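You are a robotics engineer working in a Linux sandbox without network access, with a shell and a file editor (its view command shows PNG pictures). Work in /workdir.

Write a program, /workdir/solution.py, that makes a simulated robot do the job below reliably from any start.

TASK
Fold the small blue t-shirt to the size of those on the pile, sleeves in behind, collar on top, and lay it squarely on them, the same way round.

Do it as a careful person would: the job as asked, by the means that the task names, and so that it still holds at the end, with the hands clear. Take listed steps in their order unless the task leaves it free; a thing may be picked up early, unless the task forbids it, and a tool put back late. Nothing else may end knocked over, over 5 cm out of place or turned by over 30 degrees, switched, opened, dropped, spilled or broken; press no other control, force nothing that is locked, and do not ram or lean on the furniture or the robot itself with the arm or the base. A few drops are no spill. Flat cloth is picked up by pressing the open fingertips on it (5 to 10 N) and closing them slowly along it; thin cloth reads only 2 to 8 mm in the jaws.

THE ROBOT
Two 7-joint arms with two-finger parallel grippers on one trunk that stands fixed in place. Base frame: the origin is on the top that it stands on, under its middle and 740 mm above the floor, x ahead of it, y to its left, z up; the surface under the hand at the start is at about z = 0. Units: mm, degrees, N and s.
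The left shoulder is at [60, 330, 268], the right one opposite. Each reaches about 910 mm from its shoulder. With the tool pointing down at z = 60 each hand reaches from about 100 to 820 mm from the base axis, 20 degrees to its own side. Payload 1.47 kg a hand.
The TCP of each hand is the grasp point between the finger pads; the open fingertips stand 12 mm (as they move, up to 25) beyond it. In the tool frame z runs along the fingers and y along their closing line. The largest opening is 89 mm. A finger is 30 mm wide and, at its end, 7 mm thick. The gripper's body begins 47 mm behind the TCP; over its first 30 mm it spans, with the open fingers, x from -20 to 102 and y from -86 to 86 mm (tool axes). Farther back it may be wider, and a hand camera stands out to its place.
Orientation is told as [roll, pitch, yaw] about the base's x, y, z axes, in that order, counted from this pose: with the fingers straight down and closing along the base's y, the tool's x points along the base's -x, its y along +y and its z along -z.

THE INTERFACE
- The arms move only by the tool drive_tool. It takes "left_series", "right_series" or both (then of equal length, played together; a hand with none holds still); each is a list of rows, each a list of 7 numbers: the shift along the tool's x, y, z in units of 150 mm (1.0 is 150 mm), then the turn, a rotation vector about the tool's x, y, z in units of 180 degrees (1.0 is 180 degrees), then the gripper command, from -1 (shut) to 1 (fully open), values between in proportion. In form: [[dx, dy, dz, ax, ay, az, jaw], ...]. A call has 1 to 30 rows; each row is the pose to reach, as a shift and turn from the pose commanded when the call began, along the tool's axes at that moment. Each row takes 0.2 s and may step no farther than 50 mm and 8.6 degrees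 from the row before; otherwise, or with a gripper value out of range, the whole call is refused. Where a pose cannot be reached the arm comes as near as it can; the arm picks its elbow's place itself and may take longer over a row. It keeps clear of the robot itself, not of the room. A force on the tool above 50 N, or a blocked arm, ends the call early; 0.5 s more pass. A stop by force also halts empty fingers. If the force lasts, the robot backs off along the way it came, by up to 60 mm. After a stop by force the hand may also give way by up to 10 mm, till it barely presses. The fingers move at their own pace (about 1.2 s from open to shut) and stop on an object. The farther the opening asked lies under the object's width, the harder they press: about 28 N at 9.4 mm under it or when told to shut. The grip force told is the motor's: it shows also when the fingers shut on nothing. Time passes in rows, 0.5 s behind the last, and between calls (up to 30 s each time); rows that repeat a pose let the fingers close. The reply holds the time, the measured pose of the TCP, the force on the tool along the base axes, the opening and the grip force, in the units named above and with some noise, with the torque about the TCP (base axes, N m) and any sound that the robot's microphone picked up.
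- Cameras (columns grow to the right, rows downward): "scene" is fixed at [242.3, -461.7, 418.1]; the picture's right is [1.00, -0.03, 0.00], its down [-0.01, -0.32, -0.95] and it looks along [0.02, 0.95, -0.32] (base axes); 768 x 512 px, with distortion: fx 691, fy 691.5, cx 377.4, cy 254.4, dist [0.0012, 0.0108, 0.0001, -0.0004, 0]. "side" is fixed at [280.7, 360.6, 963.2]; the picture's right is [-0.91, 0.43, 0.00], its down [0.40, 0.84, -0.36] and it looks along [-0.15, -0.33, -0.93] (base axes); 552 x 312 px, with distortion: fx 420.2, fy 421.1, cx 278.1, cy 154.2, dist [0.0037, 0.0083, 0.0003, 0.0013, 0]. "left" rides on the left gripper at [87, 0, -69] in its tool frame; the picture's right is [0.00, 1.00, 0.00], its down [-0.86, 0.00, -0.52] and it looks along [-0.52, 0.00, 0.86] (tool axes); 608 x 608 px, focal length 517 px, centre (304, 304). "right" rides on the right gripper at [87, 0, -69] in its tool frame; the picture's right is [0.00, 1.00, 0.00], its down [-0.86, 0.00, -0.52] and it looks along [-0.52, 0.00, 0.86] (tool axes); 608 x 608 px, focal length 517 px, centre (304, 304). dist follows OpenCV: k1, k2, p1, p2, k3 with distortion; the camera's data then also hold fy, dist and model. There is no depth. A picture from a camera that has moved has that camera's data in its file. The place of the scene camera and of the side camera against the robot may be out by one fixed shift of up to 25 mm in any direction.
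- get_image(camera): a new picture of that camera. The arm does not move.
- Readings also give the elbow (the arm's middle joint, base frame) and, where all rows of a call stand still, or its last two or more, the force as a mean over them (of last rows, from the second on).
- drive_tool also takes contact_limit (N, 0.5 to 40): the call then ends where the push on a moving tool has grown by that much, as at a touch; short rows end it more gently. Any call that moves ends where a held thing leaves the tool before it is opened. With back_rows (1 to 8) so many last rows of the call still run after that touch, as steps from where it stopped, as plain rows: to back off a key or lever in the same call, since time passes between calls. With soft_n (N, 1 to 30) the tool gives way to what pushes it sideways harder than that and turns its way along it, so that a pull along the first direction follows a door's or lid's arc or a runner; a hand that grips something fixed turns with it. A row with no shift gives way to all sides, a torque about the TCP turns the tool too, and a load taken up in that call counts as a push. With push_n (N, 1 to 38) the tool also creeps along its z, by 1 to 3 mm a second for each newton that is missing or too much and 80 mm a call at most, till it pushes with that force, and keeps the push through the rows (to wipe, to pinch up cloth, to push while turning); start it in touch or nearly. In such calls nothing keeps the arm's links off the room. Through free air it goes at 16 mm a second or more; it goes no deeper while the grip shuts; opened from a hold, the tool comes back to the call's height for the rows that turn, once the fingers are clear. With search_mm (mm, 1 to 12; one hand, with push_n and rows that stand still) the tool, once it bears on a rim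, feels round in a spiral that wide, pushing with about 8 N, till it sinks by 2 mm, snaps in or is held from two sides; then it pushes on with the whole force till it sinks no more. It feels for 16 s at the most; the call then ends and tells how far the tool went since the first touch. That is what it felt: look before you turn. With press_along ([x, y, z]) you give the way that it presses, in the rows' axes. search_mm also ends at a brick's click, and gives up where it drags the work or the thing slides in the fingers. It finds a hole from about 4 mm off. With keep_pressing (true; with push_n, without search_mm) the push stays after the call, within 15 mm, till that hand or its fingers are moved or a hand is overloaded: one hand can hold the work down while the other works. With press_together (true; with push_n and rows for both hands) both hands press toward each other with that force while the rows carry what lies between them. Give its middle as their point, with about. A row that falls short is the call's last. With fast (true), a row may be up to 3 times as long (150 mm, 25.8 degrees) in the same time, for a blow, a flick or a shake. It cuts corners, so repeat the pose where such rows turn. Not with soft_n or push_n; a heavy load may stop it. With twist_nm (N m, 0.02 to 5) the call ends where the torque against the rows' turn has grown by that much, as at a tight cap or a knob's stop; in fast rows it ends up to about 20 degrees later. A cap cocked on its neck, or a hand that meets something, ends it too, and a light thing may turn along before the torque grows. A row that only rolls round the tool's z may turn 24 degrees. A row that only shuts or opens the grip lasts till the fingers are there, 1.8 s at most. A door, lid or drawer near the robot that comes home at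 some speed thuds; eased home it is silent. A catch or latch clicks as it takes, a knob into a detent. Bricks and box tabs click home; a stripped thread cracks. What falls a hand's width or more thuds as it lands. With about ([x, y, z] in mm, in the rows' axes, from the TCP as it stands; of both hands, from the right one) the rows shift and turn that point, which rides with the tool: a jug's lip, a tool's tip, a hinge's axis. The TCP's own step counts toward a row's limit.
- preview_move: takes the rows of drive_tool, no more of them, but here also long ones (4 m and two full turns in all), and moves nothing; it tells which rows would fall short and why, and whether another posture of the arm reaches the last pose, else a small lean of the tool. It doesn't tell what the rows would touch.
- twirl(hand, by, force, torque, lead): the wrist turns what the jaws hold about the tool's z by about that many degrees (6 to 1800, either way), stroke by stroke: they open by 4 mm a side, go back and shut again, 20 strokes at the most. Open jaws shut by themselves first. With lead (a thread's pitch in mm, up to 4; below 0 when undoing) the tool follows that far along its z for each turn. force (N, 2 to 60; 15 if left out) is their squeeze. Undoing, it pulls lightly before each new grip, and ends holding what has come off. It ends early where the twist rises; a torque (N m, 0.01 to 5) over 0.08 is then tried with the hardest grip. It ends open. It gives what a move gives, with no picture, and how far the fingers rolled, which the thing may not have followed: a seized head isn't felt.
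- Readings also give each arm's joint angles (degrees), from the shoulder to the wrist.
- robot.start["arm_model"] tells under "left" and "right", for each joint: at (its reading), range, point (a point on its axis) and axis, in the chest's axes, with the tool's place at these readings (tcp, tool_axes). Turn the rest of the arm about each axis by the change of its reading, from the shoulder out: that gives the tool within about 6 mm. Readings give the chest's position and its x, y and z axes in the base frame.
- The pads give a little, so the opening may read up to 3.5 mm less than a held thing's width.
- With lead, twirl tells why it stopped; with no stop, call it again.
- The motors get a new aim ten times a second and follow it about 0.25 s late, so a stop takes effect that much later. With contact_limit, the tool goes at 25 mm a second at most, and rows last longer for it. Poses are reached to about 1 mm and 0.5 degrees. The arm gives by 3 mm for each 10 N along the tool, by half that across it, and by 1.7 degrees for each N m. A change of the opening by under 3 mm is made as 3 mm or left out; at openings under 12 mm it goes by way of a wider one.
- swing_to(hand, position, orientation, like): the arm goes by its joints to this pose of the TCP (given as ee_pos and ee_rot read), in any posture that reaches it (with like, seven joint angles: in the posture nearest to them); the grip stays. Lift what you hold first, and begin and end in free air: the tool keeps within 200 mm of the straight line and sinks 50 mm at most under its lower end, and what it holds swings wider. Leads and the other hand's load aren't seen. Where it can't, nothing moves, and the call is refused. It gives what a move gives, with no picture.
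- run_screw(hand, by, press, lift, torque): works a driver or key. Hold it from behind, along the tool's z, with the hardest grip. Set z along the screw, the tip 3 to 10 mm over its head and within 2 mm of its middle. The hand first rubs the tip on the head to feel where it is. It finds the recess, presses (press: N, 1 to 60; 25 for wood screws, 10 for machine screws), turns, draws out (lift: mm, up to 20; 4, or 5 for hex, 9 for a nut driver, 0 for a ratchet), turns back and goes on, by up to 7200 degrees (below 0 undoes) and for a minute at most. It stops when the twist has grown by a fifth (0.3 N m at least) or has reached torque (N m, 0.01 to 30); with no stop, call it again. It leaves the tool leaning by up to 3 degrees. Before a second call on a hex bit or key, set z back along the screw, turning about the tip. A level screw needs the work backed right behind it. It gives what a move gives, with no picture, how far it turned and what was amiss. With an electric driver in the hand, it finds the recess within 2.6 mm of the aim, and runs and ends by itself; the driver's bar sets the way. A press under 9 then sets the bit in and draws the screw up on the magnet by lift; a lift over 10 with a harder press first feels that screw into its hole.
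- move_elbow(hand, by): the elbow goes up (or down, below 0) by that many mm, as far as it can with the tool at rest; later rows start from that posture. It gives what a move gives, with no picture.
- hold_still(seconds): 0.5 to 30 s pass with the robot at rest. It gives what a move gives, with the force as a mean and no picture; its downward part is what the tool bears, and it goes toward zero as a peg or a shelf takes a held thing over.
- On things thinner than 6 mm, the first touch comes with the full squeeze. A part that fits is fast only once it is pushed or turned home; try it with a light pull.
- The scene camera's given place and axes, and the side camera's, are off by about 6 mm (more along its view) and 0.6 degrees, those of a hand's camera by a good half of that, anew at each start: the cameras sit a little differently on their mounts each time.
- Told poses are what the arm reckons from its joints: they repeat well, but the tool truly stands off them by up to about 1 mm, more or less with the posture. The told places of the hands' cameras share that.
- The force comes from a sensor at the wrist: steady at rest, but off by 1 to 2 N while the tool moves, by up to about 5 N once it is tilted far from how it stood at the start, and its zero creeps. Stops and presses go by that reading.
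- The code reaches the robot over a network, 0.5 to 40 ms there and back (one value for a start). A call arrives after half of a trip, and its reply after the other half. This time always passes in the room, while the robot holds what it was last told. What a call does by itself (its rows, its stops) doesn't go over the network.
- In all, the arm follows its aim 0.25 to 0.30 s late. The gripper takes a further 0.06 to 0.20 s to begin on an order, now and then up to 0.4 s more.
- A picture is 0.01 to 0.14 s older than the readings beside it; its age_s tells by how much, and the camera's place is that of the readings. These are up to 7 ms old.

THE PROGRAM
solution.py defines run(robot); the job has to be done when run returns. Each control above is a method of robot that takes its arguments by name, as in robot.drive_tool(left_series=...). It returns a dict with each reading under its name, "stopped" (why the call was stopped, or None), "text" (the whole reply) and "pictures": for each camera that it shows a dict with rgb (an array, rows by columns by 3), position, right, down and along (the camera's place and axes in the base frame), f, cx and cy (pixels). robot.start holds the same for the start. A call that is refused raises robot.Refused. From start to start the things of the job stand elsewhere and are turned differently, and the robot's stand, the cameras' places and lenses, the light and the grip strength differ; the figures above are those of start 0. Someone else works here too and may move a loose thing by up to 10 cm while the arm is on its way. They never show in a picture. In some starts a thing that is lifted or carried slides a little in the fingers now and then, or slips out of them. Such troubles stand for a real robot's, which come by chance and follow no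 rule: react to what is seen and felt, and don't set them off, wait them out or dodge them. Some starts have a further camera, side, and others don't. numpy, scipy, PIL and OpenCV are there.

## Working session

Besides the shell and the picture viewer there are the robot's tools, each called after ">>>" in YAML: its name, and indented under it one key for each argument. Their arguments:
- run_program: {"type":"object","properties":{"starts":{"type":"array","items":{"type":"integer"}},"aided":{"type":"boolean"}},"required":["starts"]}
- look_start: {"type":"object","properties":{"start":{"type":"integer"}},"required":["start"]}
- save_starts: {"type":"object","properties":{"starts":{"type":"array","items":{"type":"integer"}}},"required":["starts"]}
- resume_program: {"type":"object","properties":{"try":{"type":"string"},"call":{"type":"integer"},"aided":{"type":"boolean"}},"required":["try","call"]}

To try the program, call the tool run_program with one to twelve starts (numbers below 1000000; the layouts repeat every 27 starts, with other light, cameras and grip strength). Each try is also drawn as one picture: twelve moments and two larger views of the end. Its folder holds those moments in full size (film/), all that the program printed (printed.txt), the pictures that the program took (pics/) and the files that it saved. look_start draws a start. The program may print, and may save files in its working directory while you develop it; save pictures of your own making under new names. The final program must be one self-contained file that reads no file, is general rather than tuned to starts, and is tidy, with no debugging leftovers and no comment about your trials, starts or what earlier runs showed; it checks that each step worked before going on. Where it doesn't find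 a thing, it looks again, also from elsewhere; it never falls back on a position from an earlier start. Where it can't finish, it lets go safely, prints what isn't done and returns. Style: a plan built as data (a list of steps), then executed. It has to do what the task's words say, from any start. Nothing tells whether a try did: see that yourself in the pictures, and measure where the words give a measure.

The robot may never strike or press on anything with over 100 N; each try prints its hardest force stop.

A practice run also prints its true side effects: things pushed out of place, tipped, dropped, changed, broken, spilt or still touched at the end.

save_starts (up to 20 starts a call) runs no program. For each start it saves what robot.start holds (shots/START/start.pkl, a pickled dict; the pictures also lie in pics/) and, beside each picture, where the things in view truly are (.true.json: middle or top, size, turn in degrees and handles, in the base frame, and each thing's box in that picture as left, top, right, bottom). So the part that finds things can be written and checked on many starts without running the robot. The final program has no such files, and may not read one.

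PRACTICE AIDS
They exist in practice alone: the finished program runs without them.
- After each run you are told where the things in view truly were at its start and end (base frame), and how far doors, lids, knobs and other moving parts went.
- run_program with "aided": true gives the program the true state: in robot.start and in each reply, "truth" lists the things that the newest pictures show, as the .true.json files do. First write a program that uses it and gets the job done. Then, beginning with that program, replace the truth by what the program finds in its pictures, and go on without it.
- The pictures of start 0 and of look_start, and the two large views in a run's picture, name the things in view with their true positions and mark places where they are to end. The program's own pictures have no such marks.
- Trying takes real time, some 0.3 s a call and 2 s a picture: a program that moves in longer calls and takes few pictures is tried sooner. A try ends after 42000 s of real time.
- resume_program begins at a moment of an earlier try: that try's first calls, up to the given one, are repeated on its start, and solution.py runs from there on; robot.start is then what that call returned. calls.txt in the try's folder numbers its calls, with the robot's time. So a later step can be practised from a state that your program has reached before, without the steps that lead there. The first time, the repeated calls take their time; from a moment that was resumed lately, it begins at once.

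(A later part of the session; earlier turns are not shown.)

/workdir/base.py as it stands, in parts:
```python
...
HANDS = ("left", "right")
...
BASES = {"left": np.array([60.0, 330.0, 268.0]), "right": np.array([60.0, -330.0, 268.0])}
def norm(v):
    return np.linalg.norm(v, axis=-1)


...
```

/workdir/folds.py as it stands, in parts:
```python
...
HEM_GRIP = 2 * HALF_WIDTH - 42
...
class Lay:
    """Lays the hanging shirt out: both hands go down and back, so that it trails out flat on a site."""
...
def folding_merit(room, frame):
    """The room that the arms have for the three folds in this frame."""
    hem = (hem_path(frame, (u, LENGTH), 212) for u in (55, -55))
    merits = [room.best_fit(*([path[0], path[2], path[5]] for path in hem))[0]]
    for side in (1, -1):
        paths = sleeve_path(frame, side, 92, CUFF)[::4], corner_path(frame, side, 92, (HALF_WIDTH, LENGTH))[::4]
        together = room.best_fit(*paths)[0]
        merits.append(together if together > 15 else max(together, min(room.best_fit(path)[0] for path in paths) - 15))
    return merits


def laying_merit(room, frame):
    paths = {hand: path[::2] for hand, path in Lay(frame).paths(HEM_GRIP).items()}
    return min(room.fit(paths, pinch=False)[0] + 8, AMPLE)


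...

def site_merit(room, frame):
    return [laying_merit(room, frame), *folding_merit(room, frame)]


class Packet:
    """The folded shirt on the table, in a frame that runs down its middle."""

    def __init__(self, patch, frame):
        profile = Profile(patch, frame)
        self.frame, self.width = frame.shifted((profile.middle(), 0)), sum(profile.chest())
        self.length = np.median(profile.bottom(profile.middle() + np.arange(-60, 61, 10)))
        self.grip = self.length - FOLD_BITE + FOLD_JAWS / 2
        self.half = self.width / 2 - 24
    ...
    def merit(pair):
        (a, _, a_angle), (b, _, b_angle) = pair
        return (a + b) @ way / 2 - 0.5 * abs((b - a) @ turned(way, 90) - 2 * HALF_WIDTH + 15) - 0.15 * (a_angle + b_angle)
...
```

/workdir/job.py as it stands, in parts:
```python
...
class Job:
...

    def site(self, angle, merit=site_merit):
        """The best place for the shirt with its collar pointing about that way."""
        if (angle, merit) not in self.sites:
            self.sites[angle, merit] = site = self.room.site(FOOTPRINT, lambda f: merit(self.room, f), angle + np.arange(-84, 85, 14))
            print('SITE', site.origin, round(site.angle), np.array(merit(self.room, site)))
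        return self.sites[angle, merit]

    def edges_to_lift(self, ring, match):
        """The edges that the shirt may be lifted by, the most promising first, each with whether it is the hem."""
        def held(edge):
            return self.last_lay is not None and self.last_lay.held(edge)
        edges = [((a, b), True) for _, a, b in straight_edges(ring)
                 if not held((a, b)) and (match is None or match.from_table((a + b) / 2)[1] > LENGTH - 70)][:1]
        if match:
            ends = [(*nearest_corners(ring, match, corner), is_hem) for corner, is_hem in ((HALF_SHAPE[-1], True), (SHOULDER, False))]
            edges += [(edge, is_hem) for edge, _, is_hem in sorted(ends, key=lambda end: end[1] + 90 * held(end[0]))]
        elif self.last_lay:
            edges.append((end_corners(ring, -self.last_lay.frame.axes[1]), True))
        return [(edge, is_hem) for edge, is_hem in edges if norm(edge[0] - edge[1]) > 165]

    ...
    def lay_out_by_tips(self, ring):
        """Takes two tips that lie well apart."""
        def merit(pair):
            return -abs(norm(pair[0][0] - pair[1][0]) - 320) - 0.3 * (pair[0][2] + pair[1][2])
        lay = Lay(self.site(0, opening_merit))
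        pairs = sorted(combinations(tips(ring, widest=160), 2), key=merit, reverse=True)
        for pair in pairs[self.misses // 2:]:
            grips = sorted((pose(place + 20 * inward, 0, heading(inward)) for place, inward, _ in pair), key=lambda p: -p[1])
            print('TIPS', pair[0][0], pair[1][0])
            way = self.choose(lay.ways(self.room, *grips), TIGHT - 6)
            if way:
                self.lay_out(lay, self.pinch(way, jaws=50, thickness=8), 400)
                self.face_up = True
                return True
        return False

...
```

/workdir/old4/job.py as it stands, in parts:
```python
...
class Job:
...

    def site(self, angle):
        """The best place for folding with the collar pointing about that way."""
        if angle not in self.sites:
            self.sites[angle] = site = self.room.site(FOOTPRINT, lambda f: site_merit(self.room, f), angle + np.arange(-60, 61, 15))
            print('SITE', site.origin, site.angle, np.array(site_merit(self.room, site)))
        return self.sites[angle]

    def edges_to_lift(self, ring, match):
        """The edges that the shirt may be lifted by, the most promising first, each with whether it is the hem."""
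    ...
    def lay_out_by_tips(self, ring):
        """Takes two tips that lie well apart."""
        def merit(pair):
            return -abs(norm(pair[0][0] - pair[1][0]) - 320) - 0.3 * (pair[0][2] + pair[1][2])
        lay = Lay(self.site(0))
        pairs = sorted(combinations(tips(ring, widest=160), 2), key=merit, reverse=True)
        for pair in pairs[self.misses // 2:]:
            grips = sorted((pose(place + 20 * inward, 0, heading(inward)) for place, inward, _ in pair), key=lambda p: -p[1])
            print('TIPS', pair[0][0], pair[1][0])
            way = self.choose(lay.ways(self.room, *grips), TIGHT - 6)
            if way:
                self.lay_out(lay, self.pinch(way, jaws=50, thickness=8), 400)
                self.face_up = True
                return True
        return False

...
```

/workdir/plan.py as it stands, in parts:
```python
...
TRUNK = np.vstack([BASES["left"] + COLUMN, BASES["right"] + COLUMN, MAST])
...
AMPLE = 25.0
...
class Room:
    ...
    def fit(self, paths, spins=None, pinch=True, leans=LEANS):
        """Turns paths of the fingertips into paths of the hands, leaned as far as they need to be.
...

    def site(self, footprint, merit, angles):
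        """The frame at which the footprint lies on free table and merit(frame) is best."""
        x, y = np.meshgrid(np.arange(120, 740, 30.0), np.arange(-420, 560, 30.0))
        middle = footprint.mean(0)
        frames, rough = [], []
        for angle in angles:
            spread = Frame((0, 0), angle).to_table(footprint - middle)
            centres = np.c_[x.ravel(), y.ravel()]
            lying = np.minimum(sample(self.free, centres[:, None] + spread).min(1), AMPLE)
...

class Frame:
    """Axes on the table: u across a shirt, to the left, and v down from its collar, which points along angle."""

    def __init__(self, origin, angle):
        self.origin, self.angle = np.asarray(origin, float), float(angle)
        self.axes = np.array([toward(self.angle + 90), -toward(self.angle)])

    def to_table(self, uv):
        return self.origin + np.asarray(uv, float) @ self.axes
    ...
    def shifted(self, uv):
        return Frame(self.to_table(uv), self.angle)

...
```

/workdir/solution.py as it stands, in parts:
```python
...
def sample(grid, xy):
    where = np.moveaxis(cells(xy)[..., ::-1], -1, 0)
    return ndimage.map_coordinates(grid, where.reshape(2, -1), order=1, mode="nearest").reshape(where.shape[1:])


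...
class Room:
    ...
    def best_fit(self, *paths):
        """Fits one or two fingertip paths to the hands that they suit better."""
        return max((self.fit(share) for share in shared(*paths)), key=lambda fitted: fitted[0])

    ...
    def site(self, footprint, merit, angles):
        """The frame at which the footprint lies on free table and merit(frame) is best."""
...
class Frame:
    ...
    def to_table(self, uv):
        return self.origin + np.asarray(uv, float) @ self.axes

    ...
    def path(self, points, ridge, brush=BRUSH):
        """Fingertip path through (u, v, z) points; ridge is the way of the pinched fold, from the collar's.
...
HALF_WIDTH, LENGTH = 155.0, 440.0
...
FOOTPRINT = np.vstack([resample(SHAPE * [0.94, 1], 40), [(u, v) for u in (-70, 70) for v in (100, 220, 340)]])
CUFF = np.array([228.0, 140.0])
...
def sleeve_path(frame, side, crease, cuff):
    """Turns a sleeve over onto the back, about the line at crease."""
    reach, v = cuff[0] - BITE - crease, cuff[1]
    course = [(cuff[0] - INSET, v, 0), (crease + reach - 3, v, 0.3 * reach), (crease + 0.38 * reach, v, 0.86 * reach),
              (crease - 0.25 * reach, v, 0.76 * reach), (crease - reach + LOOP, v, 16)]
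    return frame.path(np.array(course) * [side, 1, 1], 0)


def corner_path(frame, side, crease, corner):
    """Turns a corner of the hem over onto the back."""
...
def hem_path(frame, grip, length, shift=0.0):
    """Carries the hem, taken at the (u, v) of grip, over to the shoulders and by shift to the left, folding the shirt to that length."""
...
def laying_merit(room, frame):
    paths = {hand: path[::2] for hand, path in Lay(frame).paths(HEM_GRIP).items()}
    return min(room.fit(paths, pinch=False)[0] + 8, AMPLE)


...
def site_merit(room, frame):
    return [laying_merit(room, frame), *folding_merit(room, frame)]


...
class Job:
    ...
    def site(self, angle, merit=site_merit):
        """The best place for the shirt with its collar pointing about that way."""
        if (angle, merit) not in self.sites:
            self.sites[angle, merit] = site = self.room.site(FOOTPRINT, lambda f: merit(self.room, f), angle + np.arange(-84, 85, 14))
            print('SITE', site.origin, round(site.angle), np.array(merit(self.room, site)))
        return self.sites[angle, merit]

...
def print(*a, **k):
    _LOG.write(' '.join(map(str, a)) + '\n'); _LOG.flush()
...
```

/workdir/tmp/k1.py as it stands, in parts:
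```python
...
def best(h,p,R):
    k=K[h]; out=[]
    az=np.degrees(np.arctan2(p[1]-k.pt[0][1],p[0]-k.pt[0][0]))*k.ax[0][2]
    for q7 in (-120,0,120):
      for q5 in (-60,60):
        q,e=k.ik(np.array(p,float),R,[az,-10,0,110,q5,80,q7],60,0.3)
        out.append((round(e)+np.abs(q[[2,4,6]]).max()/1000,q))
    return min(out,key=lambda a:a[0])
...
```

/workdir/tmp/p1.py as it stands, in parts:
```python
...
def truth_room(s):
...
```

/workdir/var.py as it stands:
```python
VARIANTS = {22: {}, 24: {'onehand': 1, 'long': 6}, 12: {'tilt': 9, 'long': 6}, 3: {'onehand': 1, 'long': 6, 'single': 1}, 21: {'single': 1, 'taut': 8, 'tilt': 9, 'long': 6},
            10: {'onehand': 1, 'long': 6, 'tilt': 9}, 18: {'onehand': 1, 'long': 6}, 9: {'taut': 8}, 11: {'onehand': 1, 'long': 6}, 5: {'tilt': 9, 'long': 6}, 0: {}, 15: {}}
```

```bash
cd /workdir && sed -n 1,30p tmp/p1.py | cut -c1-220; cat > tmp/ex1.py <<'E'
import os,sys,time; sys.path.insert(0,'/workdir')
exec(open('/workdir/tmp/p1.py').read().split("if __name__")[0])
os.chdir('/workdir/tmp')
exec(open('/workdir/solution.py').read())
def parts(room,f):
    hem=(hem_path(f,(u,LENGTH),212) for u in (55,-55))
    m=[sample(room.free,f.to_table(FOOTPRINT)).min()+10,laying_merit(room,f),room.best_fit(*([p[0],p[2],p[5]] for p in hem))[0]]
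    for side in (1,-1):
        paths=sleeve_path(f,side,92,CUFF)[::4],corner_path(f,side,92,(HALF_WIDTH,LENGTH))[::4]
        m+=[room.best_fit(*paths)[0],min(room.best_fit(p)[0] for p in paths)]
    return np.array(m).round().astype(int)
for st in map(int,sys.argv[1:]):
    room,pf,T=truth_room(st); builtins.print('==',st,'pile',pf.to_table((0,115)).round(),round(pf.angle),'wall',room.wall)
    for a in range(-80,81,20):
        t=time.time(); f=room.site(FOOTPRINT,lambda f:site_merit(room,f),np.array([a-10,a,a+10]))
        builtins.print(a,f.origin.round(),round(f.angle),parts(room,f),flush=True)
E
(timeout 570 python tmp/ex1.py 15 9 0 > tmp/o1.txt 2>&1 & timeout 570 python tmp/ex1.py 11 5 13 > tmp/o2.txt 2>&1; wait; cat tmp/o1.txt tmp/o2.txt)
```

```text
import sys,glob,pickle,time,json
exec(''.join(open('/workdir/'+f).read() for f in('base.py','top.py','plan.py','folds.py')))
np.set_printoptions(precision=0,suppress=True)
YB=dict(zip([0,1,2,3,4,5,6,7,8,9,10,11,12,13,14,15,16,17,18,19,20,21,22,23,24,25,26],[660,460,310,510,310,760,610,610,510,660,310,710,460,610,610,510,660,410,510,460,610,410,510,660,510,310,610]))
WALL={0:686,1:734,6:734,12:734,19:734,15:588}
def rect(c,l,w,a): return np.array(c)+np.array([turned([sx*l/2,sy*w/2],a) for sx,sy in((1,1),(1,-1),(-1,-1),(-1,1))])
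def truth_room(s):
    T=json.load(open(f'/workdir/shots/{s}/pics/000_scene.true.json'))['things']
    for c in('left','right','side'):
        try: T+=json.load(open(f'/workdir/shots/{s}/pics/000_{c}.true.json'))['things']
        except: pass
    p=max((t for t in T if t['name'].startswith('folded')),key=lambda t:t['centre'][2]); yaw=[v for k,v in p.items() if 'yaw' in k or 'turn' in k][0]
    w=WALL.get(s,782); yb=YB[s]; X,Y=GRID[...,0],GRID[...,1]
    top=(X<w-12)&(X>0)&(Y<yb+110)&(Y>yb-1260)&~filled(rect((w-306,yb),260,210,0))&~filled(rect((w-61,yb+10),110,170,0))
    for b,r in(((60,330),72),((60,-330),72),((0,0),70)): top&=norm(GRID-b)>r
    pile=filled(rect(p['centre'][:2],239,199,yaw+90))
    return Room(top,pile,62),Frame(np.array(p['centre'][:2])+114*toward(yaw+90),yaw+90),T[0]
if __name__=='__main__':
    FOOT=np.vstack([resample(SHAPE*[0.94,1],40),[(u,v) for u in(-70,70) for v in(100,220,340)]])
    for s in (0,5,7,9,11,13,15,16,23,26,2,8):
        room,pile,_=truth_room(s); t=time.time()
        f=room.site(FOOT,lambda f:folding_merit(room,f),np.arange(-90,91,15))
        print(s,f.origin,round(f.angle),'hem',f.to_table((0,445)),'foot',round(sample(room.free,f.to_table(FOOT)).min()),np.array(folding_merit(room,f)),round(time.time()-t,1))
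== 15 pile [ 279. -231.] -9 wall 584.0
-80 [353. -98.] -73 [  3 -26 -26 -32 -32 -23 -47]
-60 [428. -93.] -56 [  0  22 -24 -18 -18 -16  -8]
-40 [414. -74.] -48 [ -8  22 -21  15  22 -16 -11]
-20 [512.  68.] -13 [  8 -30 -40 -18 -17 -42 -42]
0 [513. 134.] 10 [ 28 -14 -19 -21 -21  -4  -4]
20 [484. 188.] 20 [ 19  13 -10  -2   9  -8   0]
40 [450. 312.] 40 [  6 -11 -15 -15 -13  10  14]
60 [443. 321.] 50 [ 31 -18  -6 -33  -3 -10  12]
80 [297. 325.] 81 [  9 -13 -42 -16  -8  20  20]
== 9 pile [ 434. -130.] -21 wall 778.0
-80 [547.  11.] -70 [  29   22   -9 -116    7   12   18]
-60 [567.  43.] -60 [  31   19   11 -153   25   11   18]
-40 [565.  76.] -44 [  17   19    8 -148   25   10   20]
-20 [657. 236.] -18 [  71   12    8 -168   22   15   25]
0 [640. 243.] -10 [  82   11    5 -100   21    7   10]
20 [499. 263.] 30 [25 22  6  9 11 11 11]
40 [491. 271.] 32 [26 22 10 15 19 15 15]
60 [408. 345.] 51 [ 22 -15 -16 -16  -3  -7  -4]
80 [286. 212.] 72 [-13  19  -4 -13  -3  13  13]
== 0 pile [ 314. -107.] 20 wall 682.0
-80 [455.  48.] -70 [ 30  23 -39 -71  -6 -22 -17]
-60 [526.  49.] -54 [   3   14    0 -123   12   -1    2]
-40 [541.  79.] -50 [  14   -1   -3 -150   16   -4    0]
-20 [599. 236.] -11 [ 46  10 -15 -92  18   5  10]
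0 [620. 177.] 0 [13 11  0 24 24  1  2]
20 [465. 252.] 25 [ -3  -8 -17  -5  -3 -15  -2]
40 [459. 329.] 34 [ 14   3 -23  -6  -4 -42 -42]
60 [383. 407.] 51 [ -7 -46 -14 -43 -37 -42 -42]
80 [343. 161.] 90 [-37   9 -59 -43 -23 -47 -47]
== 11 pile [409. -46.] -3 wall 778.0
-80 [ 354. -316.] -88 [-43 -39 -42   0   0  15  19]
-60 [594. 118.] -53 [  22   16   -3 -219   25  -14   11]
-40 [635. 158.] -47 [  40    7    2 -265   16    3   14]
-20 [647. 278.] -23 [  52    6    4 -243   18    8   18]
0 [610. 351.] -10 [  23  -25  -22 -202   -7   14   18]
20 [587. 319.] 16 [ 10 -33 -26 -11 -11 -33 -33]
40 [438. 355.] 38 [  5 -11  -9  -8  -3  -6  -6]
60 [401. 364.] 50 [-12 -23 -18 -14  -3  -9  -8]
80 [370. 222.] 90 [-41  16 -37  12  12  18  18]
== 5 pile [230.   9.] -27 wall 778.0
-80 [ 480. -283.] -90 [-22   0  18  -9  -9 -30 -21]
-60 [620. -16.] -50 [  -4   -1    8 -129   24   -3   -1]
-40 [647. 105.] -36 [  26   16    8 -169   25   12   19]
-20 [673. 219.] -20 [  89   12    8 -171   25   15   25]
0 [ 632. -235.] 9 [ 24  16   5  10  12 -82  -3]
20 [ 648. -137.] 23 [  18   12    8    3   21 -105   21]
40 [654. -80.] 31 [  11   15    8    7   20 -116   25]
60 [618.  66.] 51 [-10 -11   8   6  12 -93  22]
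80 [538. 169.] 70 [-25 -21  12 -22 -22 -23  19]
== 13 pile [ 443. -165.] 17 wall 778.0
-80 [516.  -1.] -70 [ 42  22   6 -82  25  11  18]
-60 [526.  12.] -65 [  49   22   11 -101   25   11   18]
-40 [596.  51.] -40 [  39   19    8 -121   25   14   21]
-20 [646. 181.] -20 [  68   12    8 -125   22   18   22]
0 [637. 231.] 8 [ 40 -11   6  24  24 -11 -11]
20 [522. 267.] 30 [56 11  5  6  6  6  6]
40 [490. 284.] 33 [63 14 10 14 18 12 12]
60 [414. 336.] 51 [ 23 -11 -15 -14   1 -10   4]
80 [286. 188.] 71 [ -7  20 -19 -23 -22 -22  -1]
```

```bash
cd /workdir && for s in 9 11 22; do grep -B4 -A4 SITE runs/015_start$s/log.txt | grep -E "^#|SITE" | cut -c1-60; done; grep -E "^#" runs/015_start22/log.txt | cut -c1-40 | sed -n 8,40p
```

```text
#10 [39s t=8.2] travel n=3 l:[360 140 375.3] [-0 31 -180] F[
#11 pic find_shirt left
SITE [567.2  88.1] -43.5756111367086 [19.2 10.  10.  10. ]
#12 [136s t=28.0] travel n=6 l:[375 246 134.0] [-0 0 -64] F[
#10 [47s t=10.4] travel n=3 l:[377 210 375.9] [-0 31 -180] F
#11 pic find_shirt left
SITE [634.3 143. ] -48.35567964392062 [15.8  6.5  7.5  6.2]
#12 [158s t=30.8] travel n=6 l:[434 328 136.4] [-0 10 91] F[
#10 [41s t=8.6] travel n=3 l:[279 76 375.5] [-0 31 180] F[-0
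#11 pic find_shirt left
SITE [586.7  41.7] 5.89997644664785 [19.5 20.6 25.  23.8]
#12 [104s t=20.1] travel n=6 l:[294 184 133.9] [0 -0 -58] F[
#8 [34s t=7.0] travel n=2 l:[310 330 479
#9 pic find_pile right
#10 [41s t=8.6] travel n=3 l:[279 76 375
#11 pic find_shirt left
#12 [104s t=20.1] travel n=6 l:[294 184 
#13 [150s t=22.5] pinch n=3 l:[294 184 3
#14 [625s t=28.9] pinch n=5 l:[302 178 2
#15 [768s t=31.6] lay_out n=11 l:[404 13
#16 [841s t=33.5] draw_taut n=9 l:[402 1
#17 [1054s t=39.1] put_down n=20 l:[171 
#18 [1134s t=41.2] put_down n=6 l:[135 1
#19 [1142s t=42.8] travel n=5 l:[309 330
#20 [1149s t=44.9] straighten n=0 l:[310
#21 [1154s t=46.4] straighten n=0 l:[310
#22 [1159s t=47.8] travel n=4 l:[310 330
#23 pic find_shirt right
#24 [1169s t=49.8] travel n=5 l:[493 114
#25 [1178s t=51.0] pinch n=3 l:[493 113 
#26 [1255s t=53.5] pinch n=5 l:[493 113 
#27 [1352s t=56.4] lay_out n=11 l:[402 1
#28 [1401s t=57.8] draw_taut n=4 l:[402 
#29 [1600s t=63.7] put_down n=20 l:[172 
#30 [1669s t=66.2] put_down n=6 l:[136 1
#31 [1675s t=67.8] travel n=5 l:[310 330
#32 [1682s t=69.9] straighten n=0 l:[310
#33 [1687s t=71.4] straighten n=0 l:[310
#34 [1691s t=72.8] travel n=4 l:[310 330
#35 pic find_shirt right
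#36 [1700s t=75.0] travel n=6 l:[438 236
#37 [1714s t=76.2] pinch n=3 l:[439 236 
#38 [1798s t=78.5] pinch n=5 l:[440 236 
#39 [1852s t=79.8] put_down n=4 l:[438 2
#40 [1900s t=82.2] put_down n=5 l:[437 2
```

```bash
cd /workdir && cat > sub.py <<'E'
def sub(f,a,b,n=1):
    s=open(f).read(); assert s.count(a)>=1,(f,a); assert n==0 or s.count(a)==n,(f,a,s.count(a)); open(f,'w').write(s.replace(a,b))
def cut(f,a,b,new):
    s=open(f).read(); i=s.index(a); j=s.index(b,i); open(f,'w').write(s[:i]+new+s[j:])
E
python - <<'E'
from sub import *
cut('folds.py','def laying_merit','class Packet:','''def site_merit(room, frame):
    paths = {hand: path[::2] for hand, path in Lay(frame).paths(HEM_GRIP).items()}
    return [min(room.fit(paths, pinch=False)[0] + 8, AMPLE), *folding_merit(room, frame)]


''')
sub('folds.py','merits.append(together if together > 15 else max(together, min(room.best_fit(path)[0] for path in paths) - 15))','merits.append(together if together > 3 else max(together, min(min(room.best_fit(path)[0] for path in paths) - 12, 3)))')
cut('job.py','    def site(self, angle, merit','    def edges_to_lift','''    def site(self, angle):
        """The best place for folding with the collar pointing about that way."""
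        if angle not in self.sites:
            self.sites[angle] = site = self.room.site(FOOTPRINT, lambda f: site_merit(self.room, f), angle, self.shirt_at)
            print('SITE', site.origin, round(site.angle), np.array(site_merit(self.room, site)))
        return self.sites[angle]

''')
sub('job.py','self.site(0, opening_merit)','self.site(0)',2)
cut('plan.py','    def site(self, footprint','class Frame:','''    def site(self, footprint, merit, angle, near):
        """The frame, turned about by angle and not far from near, where the footprint lies free and merit(frame) is best."""
        centres, middle = np.array(list(product(range(120, 740, 30), range(-420, 560, 30))), float), footprint.mean(0)

        def framed(q):
            return Frame(q[:2], q[2]).shifted(-middle)

        def worth(q):
            parts = np.r_[min(sample(self.free, framed(q).to_table(footprint)).min() + 10, AMPLE), merit(framed(q))]
            return parts.min() + 0.3 * parts.mean() - 0.1 * abs(q[2] - angle) - 0.03 * max(norm(q[:2] - near) - 250, 0)

        ranked, scatter = [], np.random.default_rng(0)
        for turn in angle + np.arange(-60, 61, 12):
            spread = centres[:, None] + Frame((0, 0), turn).to_table(footprint - middle)
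            far = np.max([norm(centres - BASES[hand][:2]) for hand in HANDS], axis=0)
            crowded = np.maximum(135 - norm(spread[:, :, None] - TRUNK[[0, 3, 6], :2]).min((1, 2)), 0)
            rough = np.minimum(sample(self.free, spread).min(1), AMPLE) - 0.5 * crowded - 0.15 * np.abs(far - 480)
            seeds = []
            for centre in centres[np.argsort(-rough)[:100]]:
                if len(seeds) < 9 and all(norm(centre - seed[:2]) > 55 for seed in seeds):
                    seeds.append(np.r_[centre, turn])
            ranked += [(worth(seed), seed) for seed in seeds]
        for kept, trials, size in ((22, 10, 20), (8, 24, 12), (3, 36, 7), (1, 30, 4)):
            ranked = sorted(ranked, key=lambda entry: -entry[0])[:kept]
            for i, _ in product(range(len(ranked)), range(trials)):
                if max(entry[0] for entry in ranked) < 25:
                    q = ranked[i][1] + size * scatter.normal(size=3) * [1, 1, 0.3]
                    ranked[i] = max(ranked[i], (worth(q), q), key=lambda entry: entry[0])
        return framed(ranked[0][1])


''')
E
./mk.sh base.py top.py plan.py folds.py job.py var.py && (timeout 570 python tmp/t5.py 15 9 11 5 0 7 14 26 20 > tmp/o1.txt 2>&1 & V="{'onehand':1}" timeout 570 python tmp/t5.py 22 10 16 13 23 18 1 6 2 > tmp/o2.txt 2>&1; wait; cat tmp/o1.txt tmp/o2.txt)
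```

```text
15 cpu 45 sim 120 F:-14 L:-18.6 F:-14 L:-19.1 F:-10 F:0 F:-6 F:25 F:14 F:[ ['SITE [475.  261.1] 27 [-6.  -5.1 -3.8 -3.2]']
9 cpu 43 sim 116 F:12 L:12.96 F:12 L:14.5 F:13 F:21 F:10 F:25 F:19 F:[-0.1 ['SITE [476.1 286.3] 33 [20.5 10.  13.3 20. ]']
11 cpu 41 sim 116 F:-2 L:-0.51 F:-2 L:4.0 N:-242 F:25 F:-3 F:2 F:22 F:15 F:[ ['SITE [644.9 279.8] -23 [6.3 2.1 3.  3.4]']
5 cpu 39 sim 115 F:3 L:3.698 F:3 L:4.0 N:-166 F:25 F:15 F:9 F:22 F:12 F:[-0. ['SITE [660.8 233.4] -18 [10.6  7.9  3.  15. ]']
0 cpu 39 sim 114 F:-6 L:-5.70 F:-6 L:-5.67 F:23 F:4 F:0 F:22 F:12 F:[ ['SITE [620.9 169.2] -1 [ 2.5  0.  23.8  1.8]']
7 cpu 37 sim 116 F:8 L:7.75 F:8 L:7.75 F:25 F:15 F:15 F:25 F:20 F:[ ['SITE [661.4 136.4] 0 [15.8 16.2 25.  15. ]']
14 cpu 10 sim 113 F:12 L:11.5 F:12 L:11.5 F:25 F:25 F:22 F:25 F:12 F:[ ['SITE [613.  30.] 0 [19.5 21.8 25.  25. ]']
26 cpu 35 sim 112 F:11 L:11.5 F:11 L:11.5 F:25 F:20 F:19 F:25 F:18 F:[ ['SITE [603.1  63.1] -1 [18.9 21.2 25.  18.8]']
20 cpu 38 sim 115 F:8 L:7.876 F:8 L:7.900 F:25 F:16 F:15 F:25 F:12 F:[ ['SITE [626.7  44.6] -10 [15.8 16.2 25.  16.2]']
22 cpu 11 sim 99 F:11 L:11.25 F:11 L:11.25 F:25 F:25 F:22 F:25 F:[ ['SITE [580.6  88.1] 7 [19.2 21.8 25.  25. ]']
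10 cpu 20 sim 99 F:11 L:11.25 F:11 L:11.25 F:24 F:21 F:21 F:22 F:[ ['SITE [ 583.9 -106.1] -7 [19.2 21.2 25.  20. ]']
16 cpu 39 sim 100 F:-1 L:0.191 F:-1 L:1.161 F:16 N:-15 F:-15 F:6 F:20 F:[ ['SITE [612.4 223.9] 9 [ 7.   6.2 17.2  9.7]']
13 cpu 40 sim 105 F:11 L:11.67 F:11 L:13.28 F:13 F:13 F:10 F:22 F:[ ['SITE [475.1 288.3] 34 [19.1 10.  13.2 12.5]']
23 cpu 36 sim 103 F:13 L:13.15 F:13 L:14.5 F:12 F:18 F:10 F:22 F:[ ['SITE [476.6 286.3] 33 [20.6 10.  12.1 17.5]']
18 cpu 8 sim 98 F:12 L:11.5 F:12 L:11.5 F:25 F:25 F:22 F:22 F:[ ['SITE [613. -30.] 0 [19.5 21.8 25.  25. ]']
1 cpu 33 sim 98 F:11 L:11.25 F:11 L:11.25 F:25 F:25 F:22 F:22 F:[ ['SITE [598.1 103.9] 13 [19.2 21.6 25.  23.8]']
6 cpu 35 sim 99 F:11 L:11.25 F:11 L:11.25 F:21 F:25 F:21 F:22 F:[ ['SITE [593.5 129.7] 10 [19.2 21.8 20.8 25. ]']
2 cpu 20 sim 100 F:11 L:11.25 F:11 L:11.25 F:19 F:25 F:22 F:25 F:[ ['SITE [ 589.2 -110.4] -10 [19.2 21.8 24.4 25. ]']
```

```bash
cd /workdir; ls; ls runs; wc -l base.py top.py plan.py folds.py job.py var.py solution.py; cat mk.sh; cat var.py
```

```text
air.py
base.py
dev.py
e1.py
e2.py
e3.py
e4.py
e5.py
e6.py
e7.py
ex.py
fake.py
fin.py
folds.py
job.py
kin.py
lib0.py
mk.sh
mv.py
old
old2
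old3
old4
pics
plan.py
runs
sheet.py
shots
sm.py
solution.py
start0
stg.py
sub.py
summ.py
tmp
top.py
tv.py
var.py
vis0.py
003_start24
004_start24
005_start12
005_start18
005_start24
006_start12
006_start14
006_start17
006_start18
006_start19
006_start21
006_start22
006_start24
006_start26
006_start3
006_start6
006_start8
007_start12
007_start14
007_start17
007_start18
007_start19
007_start21
007_start22
007_start24
007_start26
007_start3
007_start6
007_start8
008_start24
009_start27
009_start28
009_start29
009_start30
009_start31
009_start32
009_start33
009_start34
009_start35
009_start36
009_start37
009_start42
010_start0
010_start12
010_start15
010_start18
010_start2
010_start21
010_start22
010_start24
010_start3
010_start5
010_start8
010_start9
011_start0
011_start12
011_start15
011_start18
011_start2
011_start21
011_start22
011_start24
011_start3
011_start5
011_start8
011_start9
012_start0
012_start10
012_start11
012_start12
012_start15
012_start18
012_start21
012_start22
012_start24
012_start3
012_start8
012_start9
013_start12
014_start0
014_start10
014_start11
014_start12
014_start15
014_start18
014_start21
014_start22
014_start24
014_start3
014_start5
014_start9
015_start0
015_start10
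015_start11
015_start12
015_start15
015_start18
015_start21
015_start22
015_start24
015_start3
015_start5
015_start9
   243 base.py
   123 top.py
   197 plan.py
   305 folds.py
   532 job.py
     2 var.py
  1449 solution.py
  2851 total
#!/bin/bash
cat "$@" dev.py > solution.py
VARIANTS = {22: {}, 24: {'onehand': 1, 'long': 6}, 12: {'tilt': 9, 'long': 6}, 3: {'onehand': 1, 'long': 6, 'single': 1}, 21: {'single': 1, 'taut': 8, 'tilt': 9, 'long': 6},
            10: {'onehand': 1, 'long': 6, 'tilt': 9}, 18: {'onehand': 1, 'long': 6}, 9: {'taut': 8}, 11: {'onehand': 1, 'long': 6}, 5: {'tilt': 9, 'long': 6}, 0: {}, 15: {}}
```

```bash
cd /workdir; cat base.py
```

```text
import re
from itertools import combinations, permutations, product

import cv2
import numpy as np
from scipy import ndimage
from scipy.optimize import least_squares
from scipy.spatial import cKDTree
from scipy.spatial.transform import Rotation

HANDS = ("left", "right")
SIDE = {"left": 1, "right": -1}
OTHER = {"left": "right", "right": "left"}
TOOL_DOWN = np.diag([-1.0, 1.0, -1.0])
CAMERA_IN_TOOL = np.array([87.0, 0.0, -69.0])
CAMERA_SLANT = 31.1
OPEN = 89.0
BASES = {"left": np.array([60.0, 330.0, 268.0]), "right": np.array([60.0, -330.0, 268.0])}


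def norm(v):
    return np.linalg.norm(v, axis=-1)


def unit(v):
    return v / np.maximum(norm(v)[..., None], 1e-9)


def heading(v):
    v = np.asarray(v, float)
    return np.degrees(np.arctan2(v[..., 1], v[..., 0]))


def toward(angle):
    return np.stack([np.cos(np.radians(angle)), np.sin(np.radians(angle))], -1)


def wrap(angle):
    return (angle + 180.0) % 360.0 - 180.0


def turned(v, angle):
    c, s = toward(angle)
    return np.asarray(v, float) @ np.array([[c, s], [-s, c]])


def tip_length(opening):
    """How far the fingertips stand beyond the TCP."""
    return np.sqrt(55.0 ** 2 - (opening / 2 - 9) ** 2) - 30.0


# A pose is [x, y, z, spin, lean x, lean y, opening]: spin is the heading of the hand's camera
# side, lean the angle from straight down times the way that the fingers point.

def pose(xy, z, spin, lean=(0, 0), opening=0.0):
    return np.array([xy[0], xy[1], z, spin, lean[0], lean[1], opening], float)


def changed(p, xy=None, z=None, spin=None, lean=None, opening=None):
    p = p.copy()
    for where, value in ((slice(0, 2), xy), (2, z), (3, spin), (slice(4, 6), lean), (6, opening)):
        if value is not None:
            p[where] = value
    return p


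def axes_of(poses):
    """The tool's axes as columns, for one pose or an array of them."""
    flat = np.radians(np.reshape(poses, (-1, 7)))
    zero = np.zeros(len(flat))
    turn = Rotation.from_rotvec(np.c_[flat[:, 5], -flat[:, 4], zero]) * Rotation.from_rotvec(np.c_[zero, zero, flat[:, 3] + np.pi])
    return (turn.as_matrix() @ TOOL_DOWN).reshape(np.shape(poses)[:-1] + (3, 3))


def bearing(hand, xy):
    return heading(np.asarray(xy)[..., :2] - BASES[hand][:2])


def eye(position, spin, pitch):
    """Pose that puts the camera at position, looking pitch degrees from straight down, over the fingers."""
    p = pose((0, 0), 0, spin, toward(spin) * (CAMERA_SLANT - pitch), OPEN)
    p[:3] = np.asarray(position, float) - axes_of(p) @ CAMERA_IN_TOOL
    return p


PARKED = {hand: pose((310, 330 * SIDE[hand]), 480, 0, opening=OPEN) for hand in HANDS}
PARKED_JOINTS = [0, -34, 0, 105, 0, 110, 0]


class Setback(Exception):
    """A step did not work out; the shirt has to be spread out anew."""


class Miss(Exception):
    """The hands did not get to the cloth or caught none; the step can be tried again."""


class Arms:
    """Moves the hands through poses and keeps what was last commanded."""

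    def __init__(self, robot):
        self.robot = robot
        self.reply = robot.start
        self.at = {}
        for hand in HANDS:
            opening = self.opening(hand)
            self.at[hand] = pose((0, 0), 0, 0, opening=0.0 if opening < 12 else opening)
            self.adopt(hand)

    def opening(self, hand):
        return self.reply[hand + "_opening"]

    def force(self, hand):
        return np.array(self.reply[hand + "_ft_force"])

    def position(self, hand):
        return np.array(self.reply[hand + "_ee_pos"], float)

    def adopt(self, hand):
        """Takes the measured pose as the commanded one."""
        turn = Rotation.from_euler("xyz", self.reply[hand + "_ee_rot"], degrees=True).as_matrix()
        z = (turn @ TOOL_DOWN)[:, 2]
        lean = unit(z[:2]) * np.degrees(np.arccos(np.clip(-z[2], -1, 1)))
        upright = cv2.Rodrigues(np.radians([-lean[1], lean[0], 0.0]))[0] @ turn
        place = self.position(hand)
        if self.force(hand)[2] > 3:
            place[2] -= 0.3 * self.force(hand)[2]
        wound = bearing(hand, place) + SIDE[hand] * self.reply[hand + "_joint angles"][6]
        spin = wound + wrap(heading(upright[:, 0]) + 180 - wound)
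        self.at[hand] = pose(place, place[2], spin, lean, self.at[hand][6])

    def rows(self, paths, step, turn):
        """Cuts the paths, which pass their way points together, into rows."""
        last = {h: self.at[h] for h in paths}
        rows = {h: [] for h in paths}
        for k in range(max(map(len, paths.values()))):
            goal = {h: path[min(k, len(path) - 1)] for h, path in paths.items()}
            count = 1
            for h in paths:
                d = goal[h] - last[h]
                angle = np.hypot(d[3], np.linalg.norm(d[4:6]))
                while True:
                    count = max(count, int(np.ceil(max(np.linalg.norm(d[:3]) / step, angle / turn) - 1e-6)))
                    frames = axes_of(np.linspace(last[h], goal[h], count + 1))
                    cosine = min(np.trace(a.T @ b) for a, b in zip(frames, frames[1:])) / 2 - 0.5
                    if cosine > np.cos(np.radians(turn + 0.2)):
                        break
                    count += 1
            for h in paths:
                rows[h] += [last[h] + (goal[h] - last[h]) * i / count for i in range(1, count + 1)]
            last = goal
        return rows

    def series(self, rows, winding=False):
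        """Poses as the rows of one call; winding counts their turns on past a half turn."""
        series = {}
        for hand, poses in rows.items():
            poses, frame = np.array(poses), axes_of(self.at[hand])
            turns = Rotation.from_matrix(frame.T @ axes_of(poses)).as_rotvec() / np.pi
            for i in range(1, len(turns) if winding else 0):
                turns[i] = min((turns[i], turns[i] - 2 * unit(turns[i])), key=lambda turn: norm(turn - turns[i - 1]))
            jaws = np.clip(2 * poses[:, 6] / OPEN - 1, -1, 1)
            series[hand + "_series"] = np.c_[(poses[:, :3] - self.at[hand][:3]) @ frame / 150, turns, jaws].tolist()
        return series

    def shortfall(self, paths):
        """By how many mm and degrees the robot expects to fall short of the paths."""
        rows = {h: poses[:30] for h, poses in self.rows(paths, 600.0, 70.0).items()}
        try:
            text = self.robot.preview_move(**self.series(rows, winding=True))["text"]
        except self.robot.Refused as e:
            print('PREVIEW refused', e)
            return 0.0
        if "fall short" in text: print('PREVIEW', text[:200].replace('\n', ' / '))
        figures = re.findall(r"short by ([\d.]+) mm and ([\d.]+) degrees", text)
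        return max([float(mm) + float(degrees) for mm, degrees in figures], default=50.0 * ("fall short" in text))

    def go(self, paths, step=48.0, turn=8.2, **options):
        """Plays the paths (hand: pose or list of poses); returns why it stopped early, or None."""
        rows = self.rows({h: p if isinstance(p, list) else [p] for h, p in paths.items()}, step, turn)
        for first in range(0, len(next(iter(rows.values()))), 30):
            part = {hand: poses[first:first + 30] for hand, poses in rows.items()}
            self.reply = self.robot.drive_tool(**self.series(part), **options)
            stopped = self.reply["stopped"]
            for hand, poses in part.items():
                self.at[hand] = poses[-1].copy()
                short = f"{hand} hand out of reach" in self.reply["text"]
                if stopped or short or "push_n" in options or norm(self.at[hand][:3] - self.position(hand)) > 8:
                    self.adopt(hand)
            if stopped:
                return stopped
        return None

    def parked(self, hand):
        return norm(self.position(hand) - PARKED[hand][:3]) < 15

    def straighten(self, hand):
        """Swings an arm into its parked posture if it has got stuck on the way or holds its elbow out of line."""
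        joints = self.reply[hand + "_joint angles"]
        if self.parked(hand) and abs(self.reply[hand + "_elbow"][1] - BASES[hand][1]) < 45 and joints[5] > 0:
            return
        try:
            self.reply = self.robot.swing_to(hand=hand, position=PARKED[hand][:3].tolist(), orientation=[0, 0, 180], like=PARKED_JOINTS)
        except self.robot.Refused as e:
            print('SWING refused', e)
            return
        self.adopt(hand)

    def picture(self, camera):
        return self.robot.get_image(camera=camera)["pictures"][camera]


def project(picture, points):
    d = np.asarray(points, float) - picture["position"]
    depth = np.maximum(d @ picture["along"], 1e-3)
    return np.stack([picture["cx"] + picture["f"] * (d @ picture["right"]) / depth,
                     picture["cy"] + picture["f"] * (d @ picture["down"]) / depth], -1)


def on_plane(picture, pixels, z):
    pixels = np.asarray(pixels, float)
    rays = (picture["along"] + (pixels[..., :1] - picture["cx"]) / picture["f"] * picture["right"]
            + (pixels[..., 1:] - picture["cy"]) / picture["f"] * picture["down"])
    return (picture["position"] + rays * (z - picture["position"][2]) / rays[..., 2:])[..., :2]


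def finger_shade():
    mask = np.zeros((608, 608), np.uint8)
    left = np.array([[0, 445], [30, 383], [92, 383], [128, 495], [92, 608], [0, 608]])
    cv2.fillPoly(mask, [left, np.array([[608, 445], [572, 383], [490, 383], [457, 490], [495, 608], [608, 608]])], 1)
    return mask.astype(bool)


FINGERS = finger_shade()


def disc(radius):
    return cv2.getStructuringElement(cv2.MORPH_ELLIPSE, (2 * radius + 1, 2 * radius + 1))


def blueness(rgb, blur):
    smooth = cv2.GaussianBlur(rgb.astype(np.float32), (0, 0), blur)
    return (smooth[..., 2] - smooth[..., 0]) / (smooth[..., 2] + smooth[..., 0] + 12), smooth.max(2)
```

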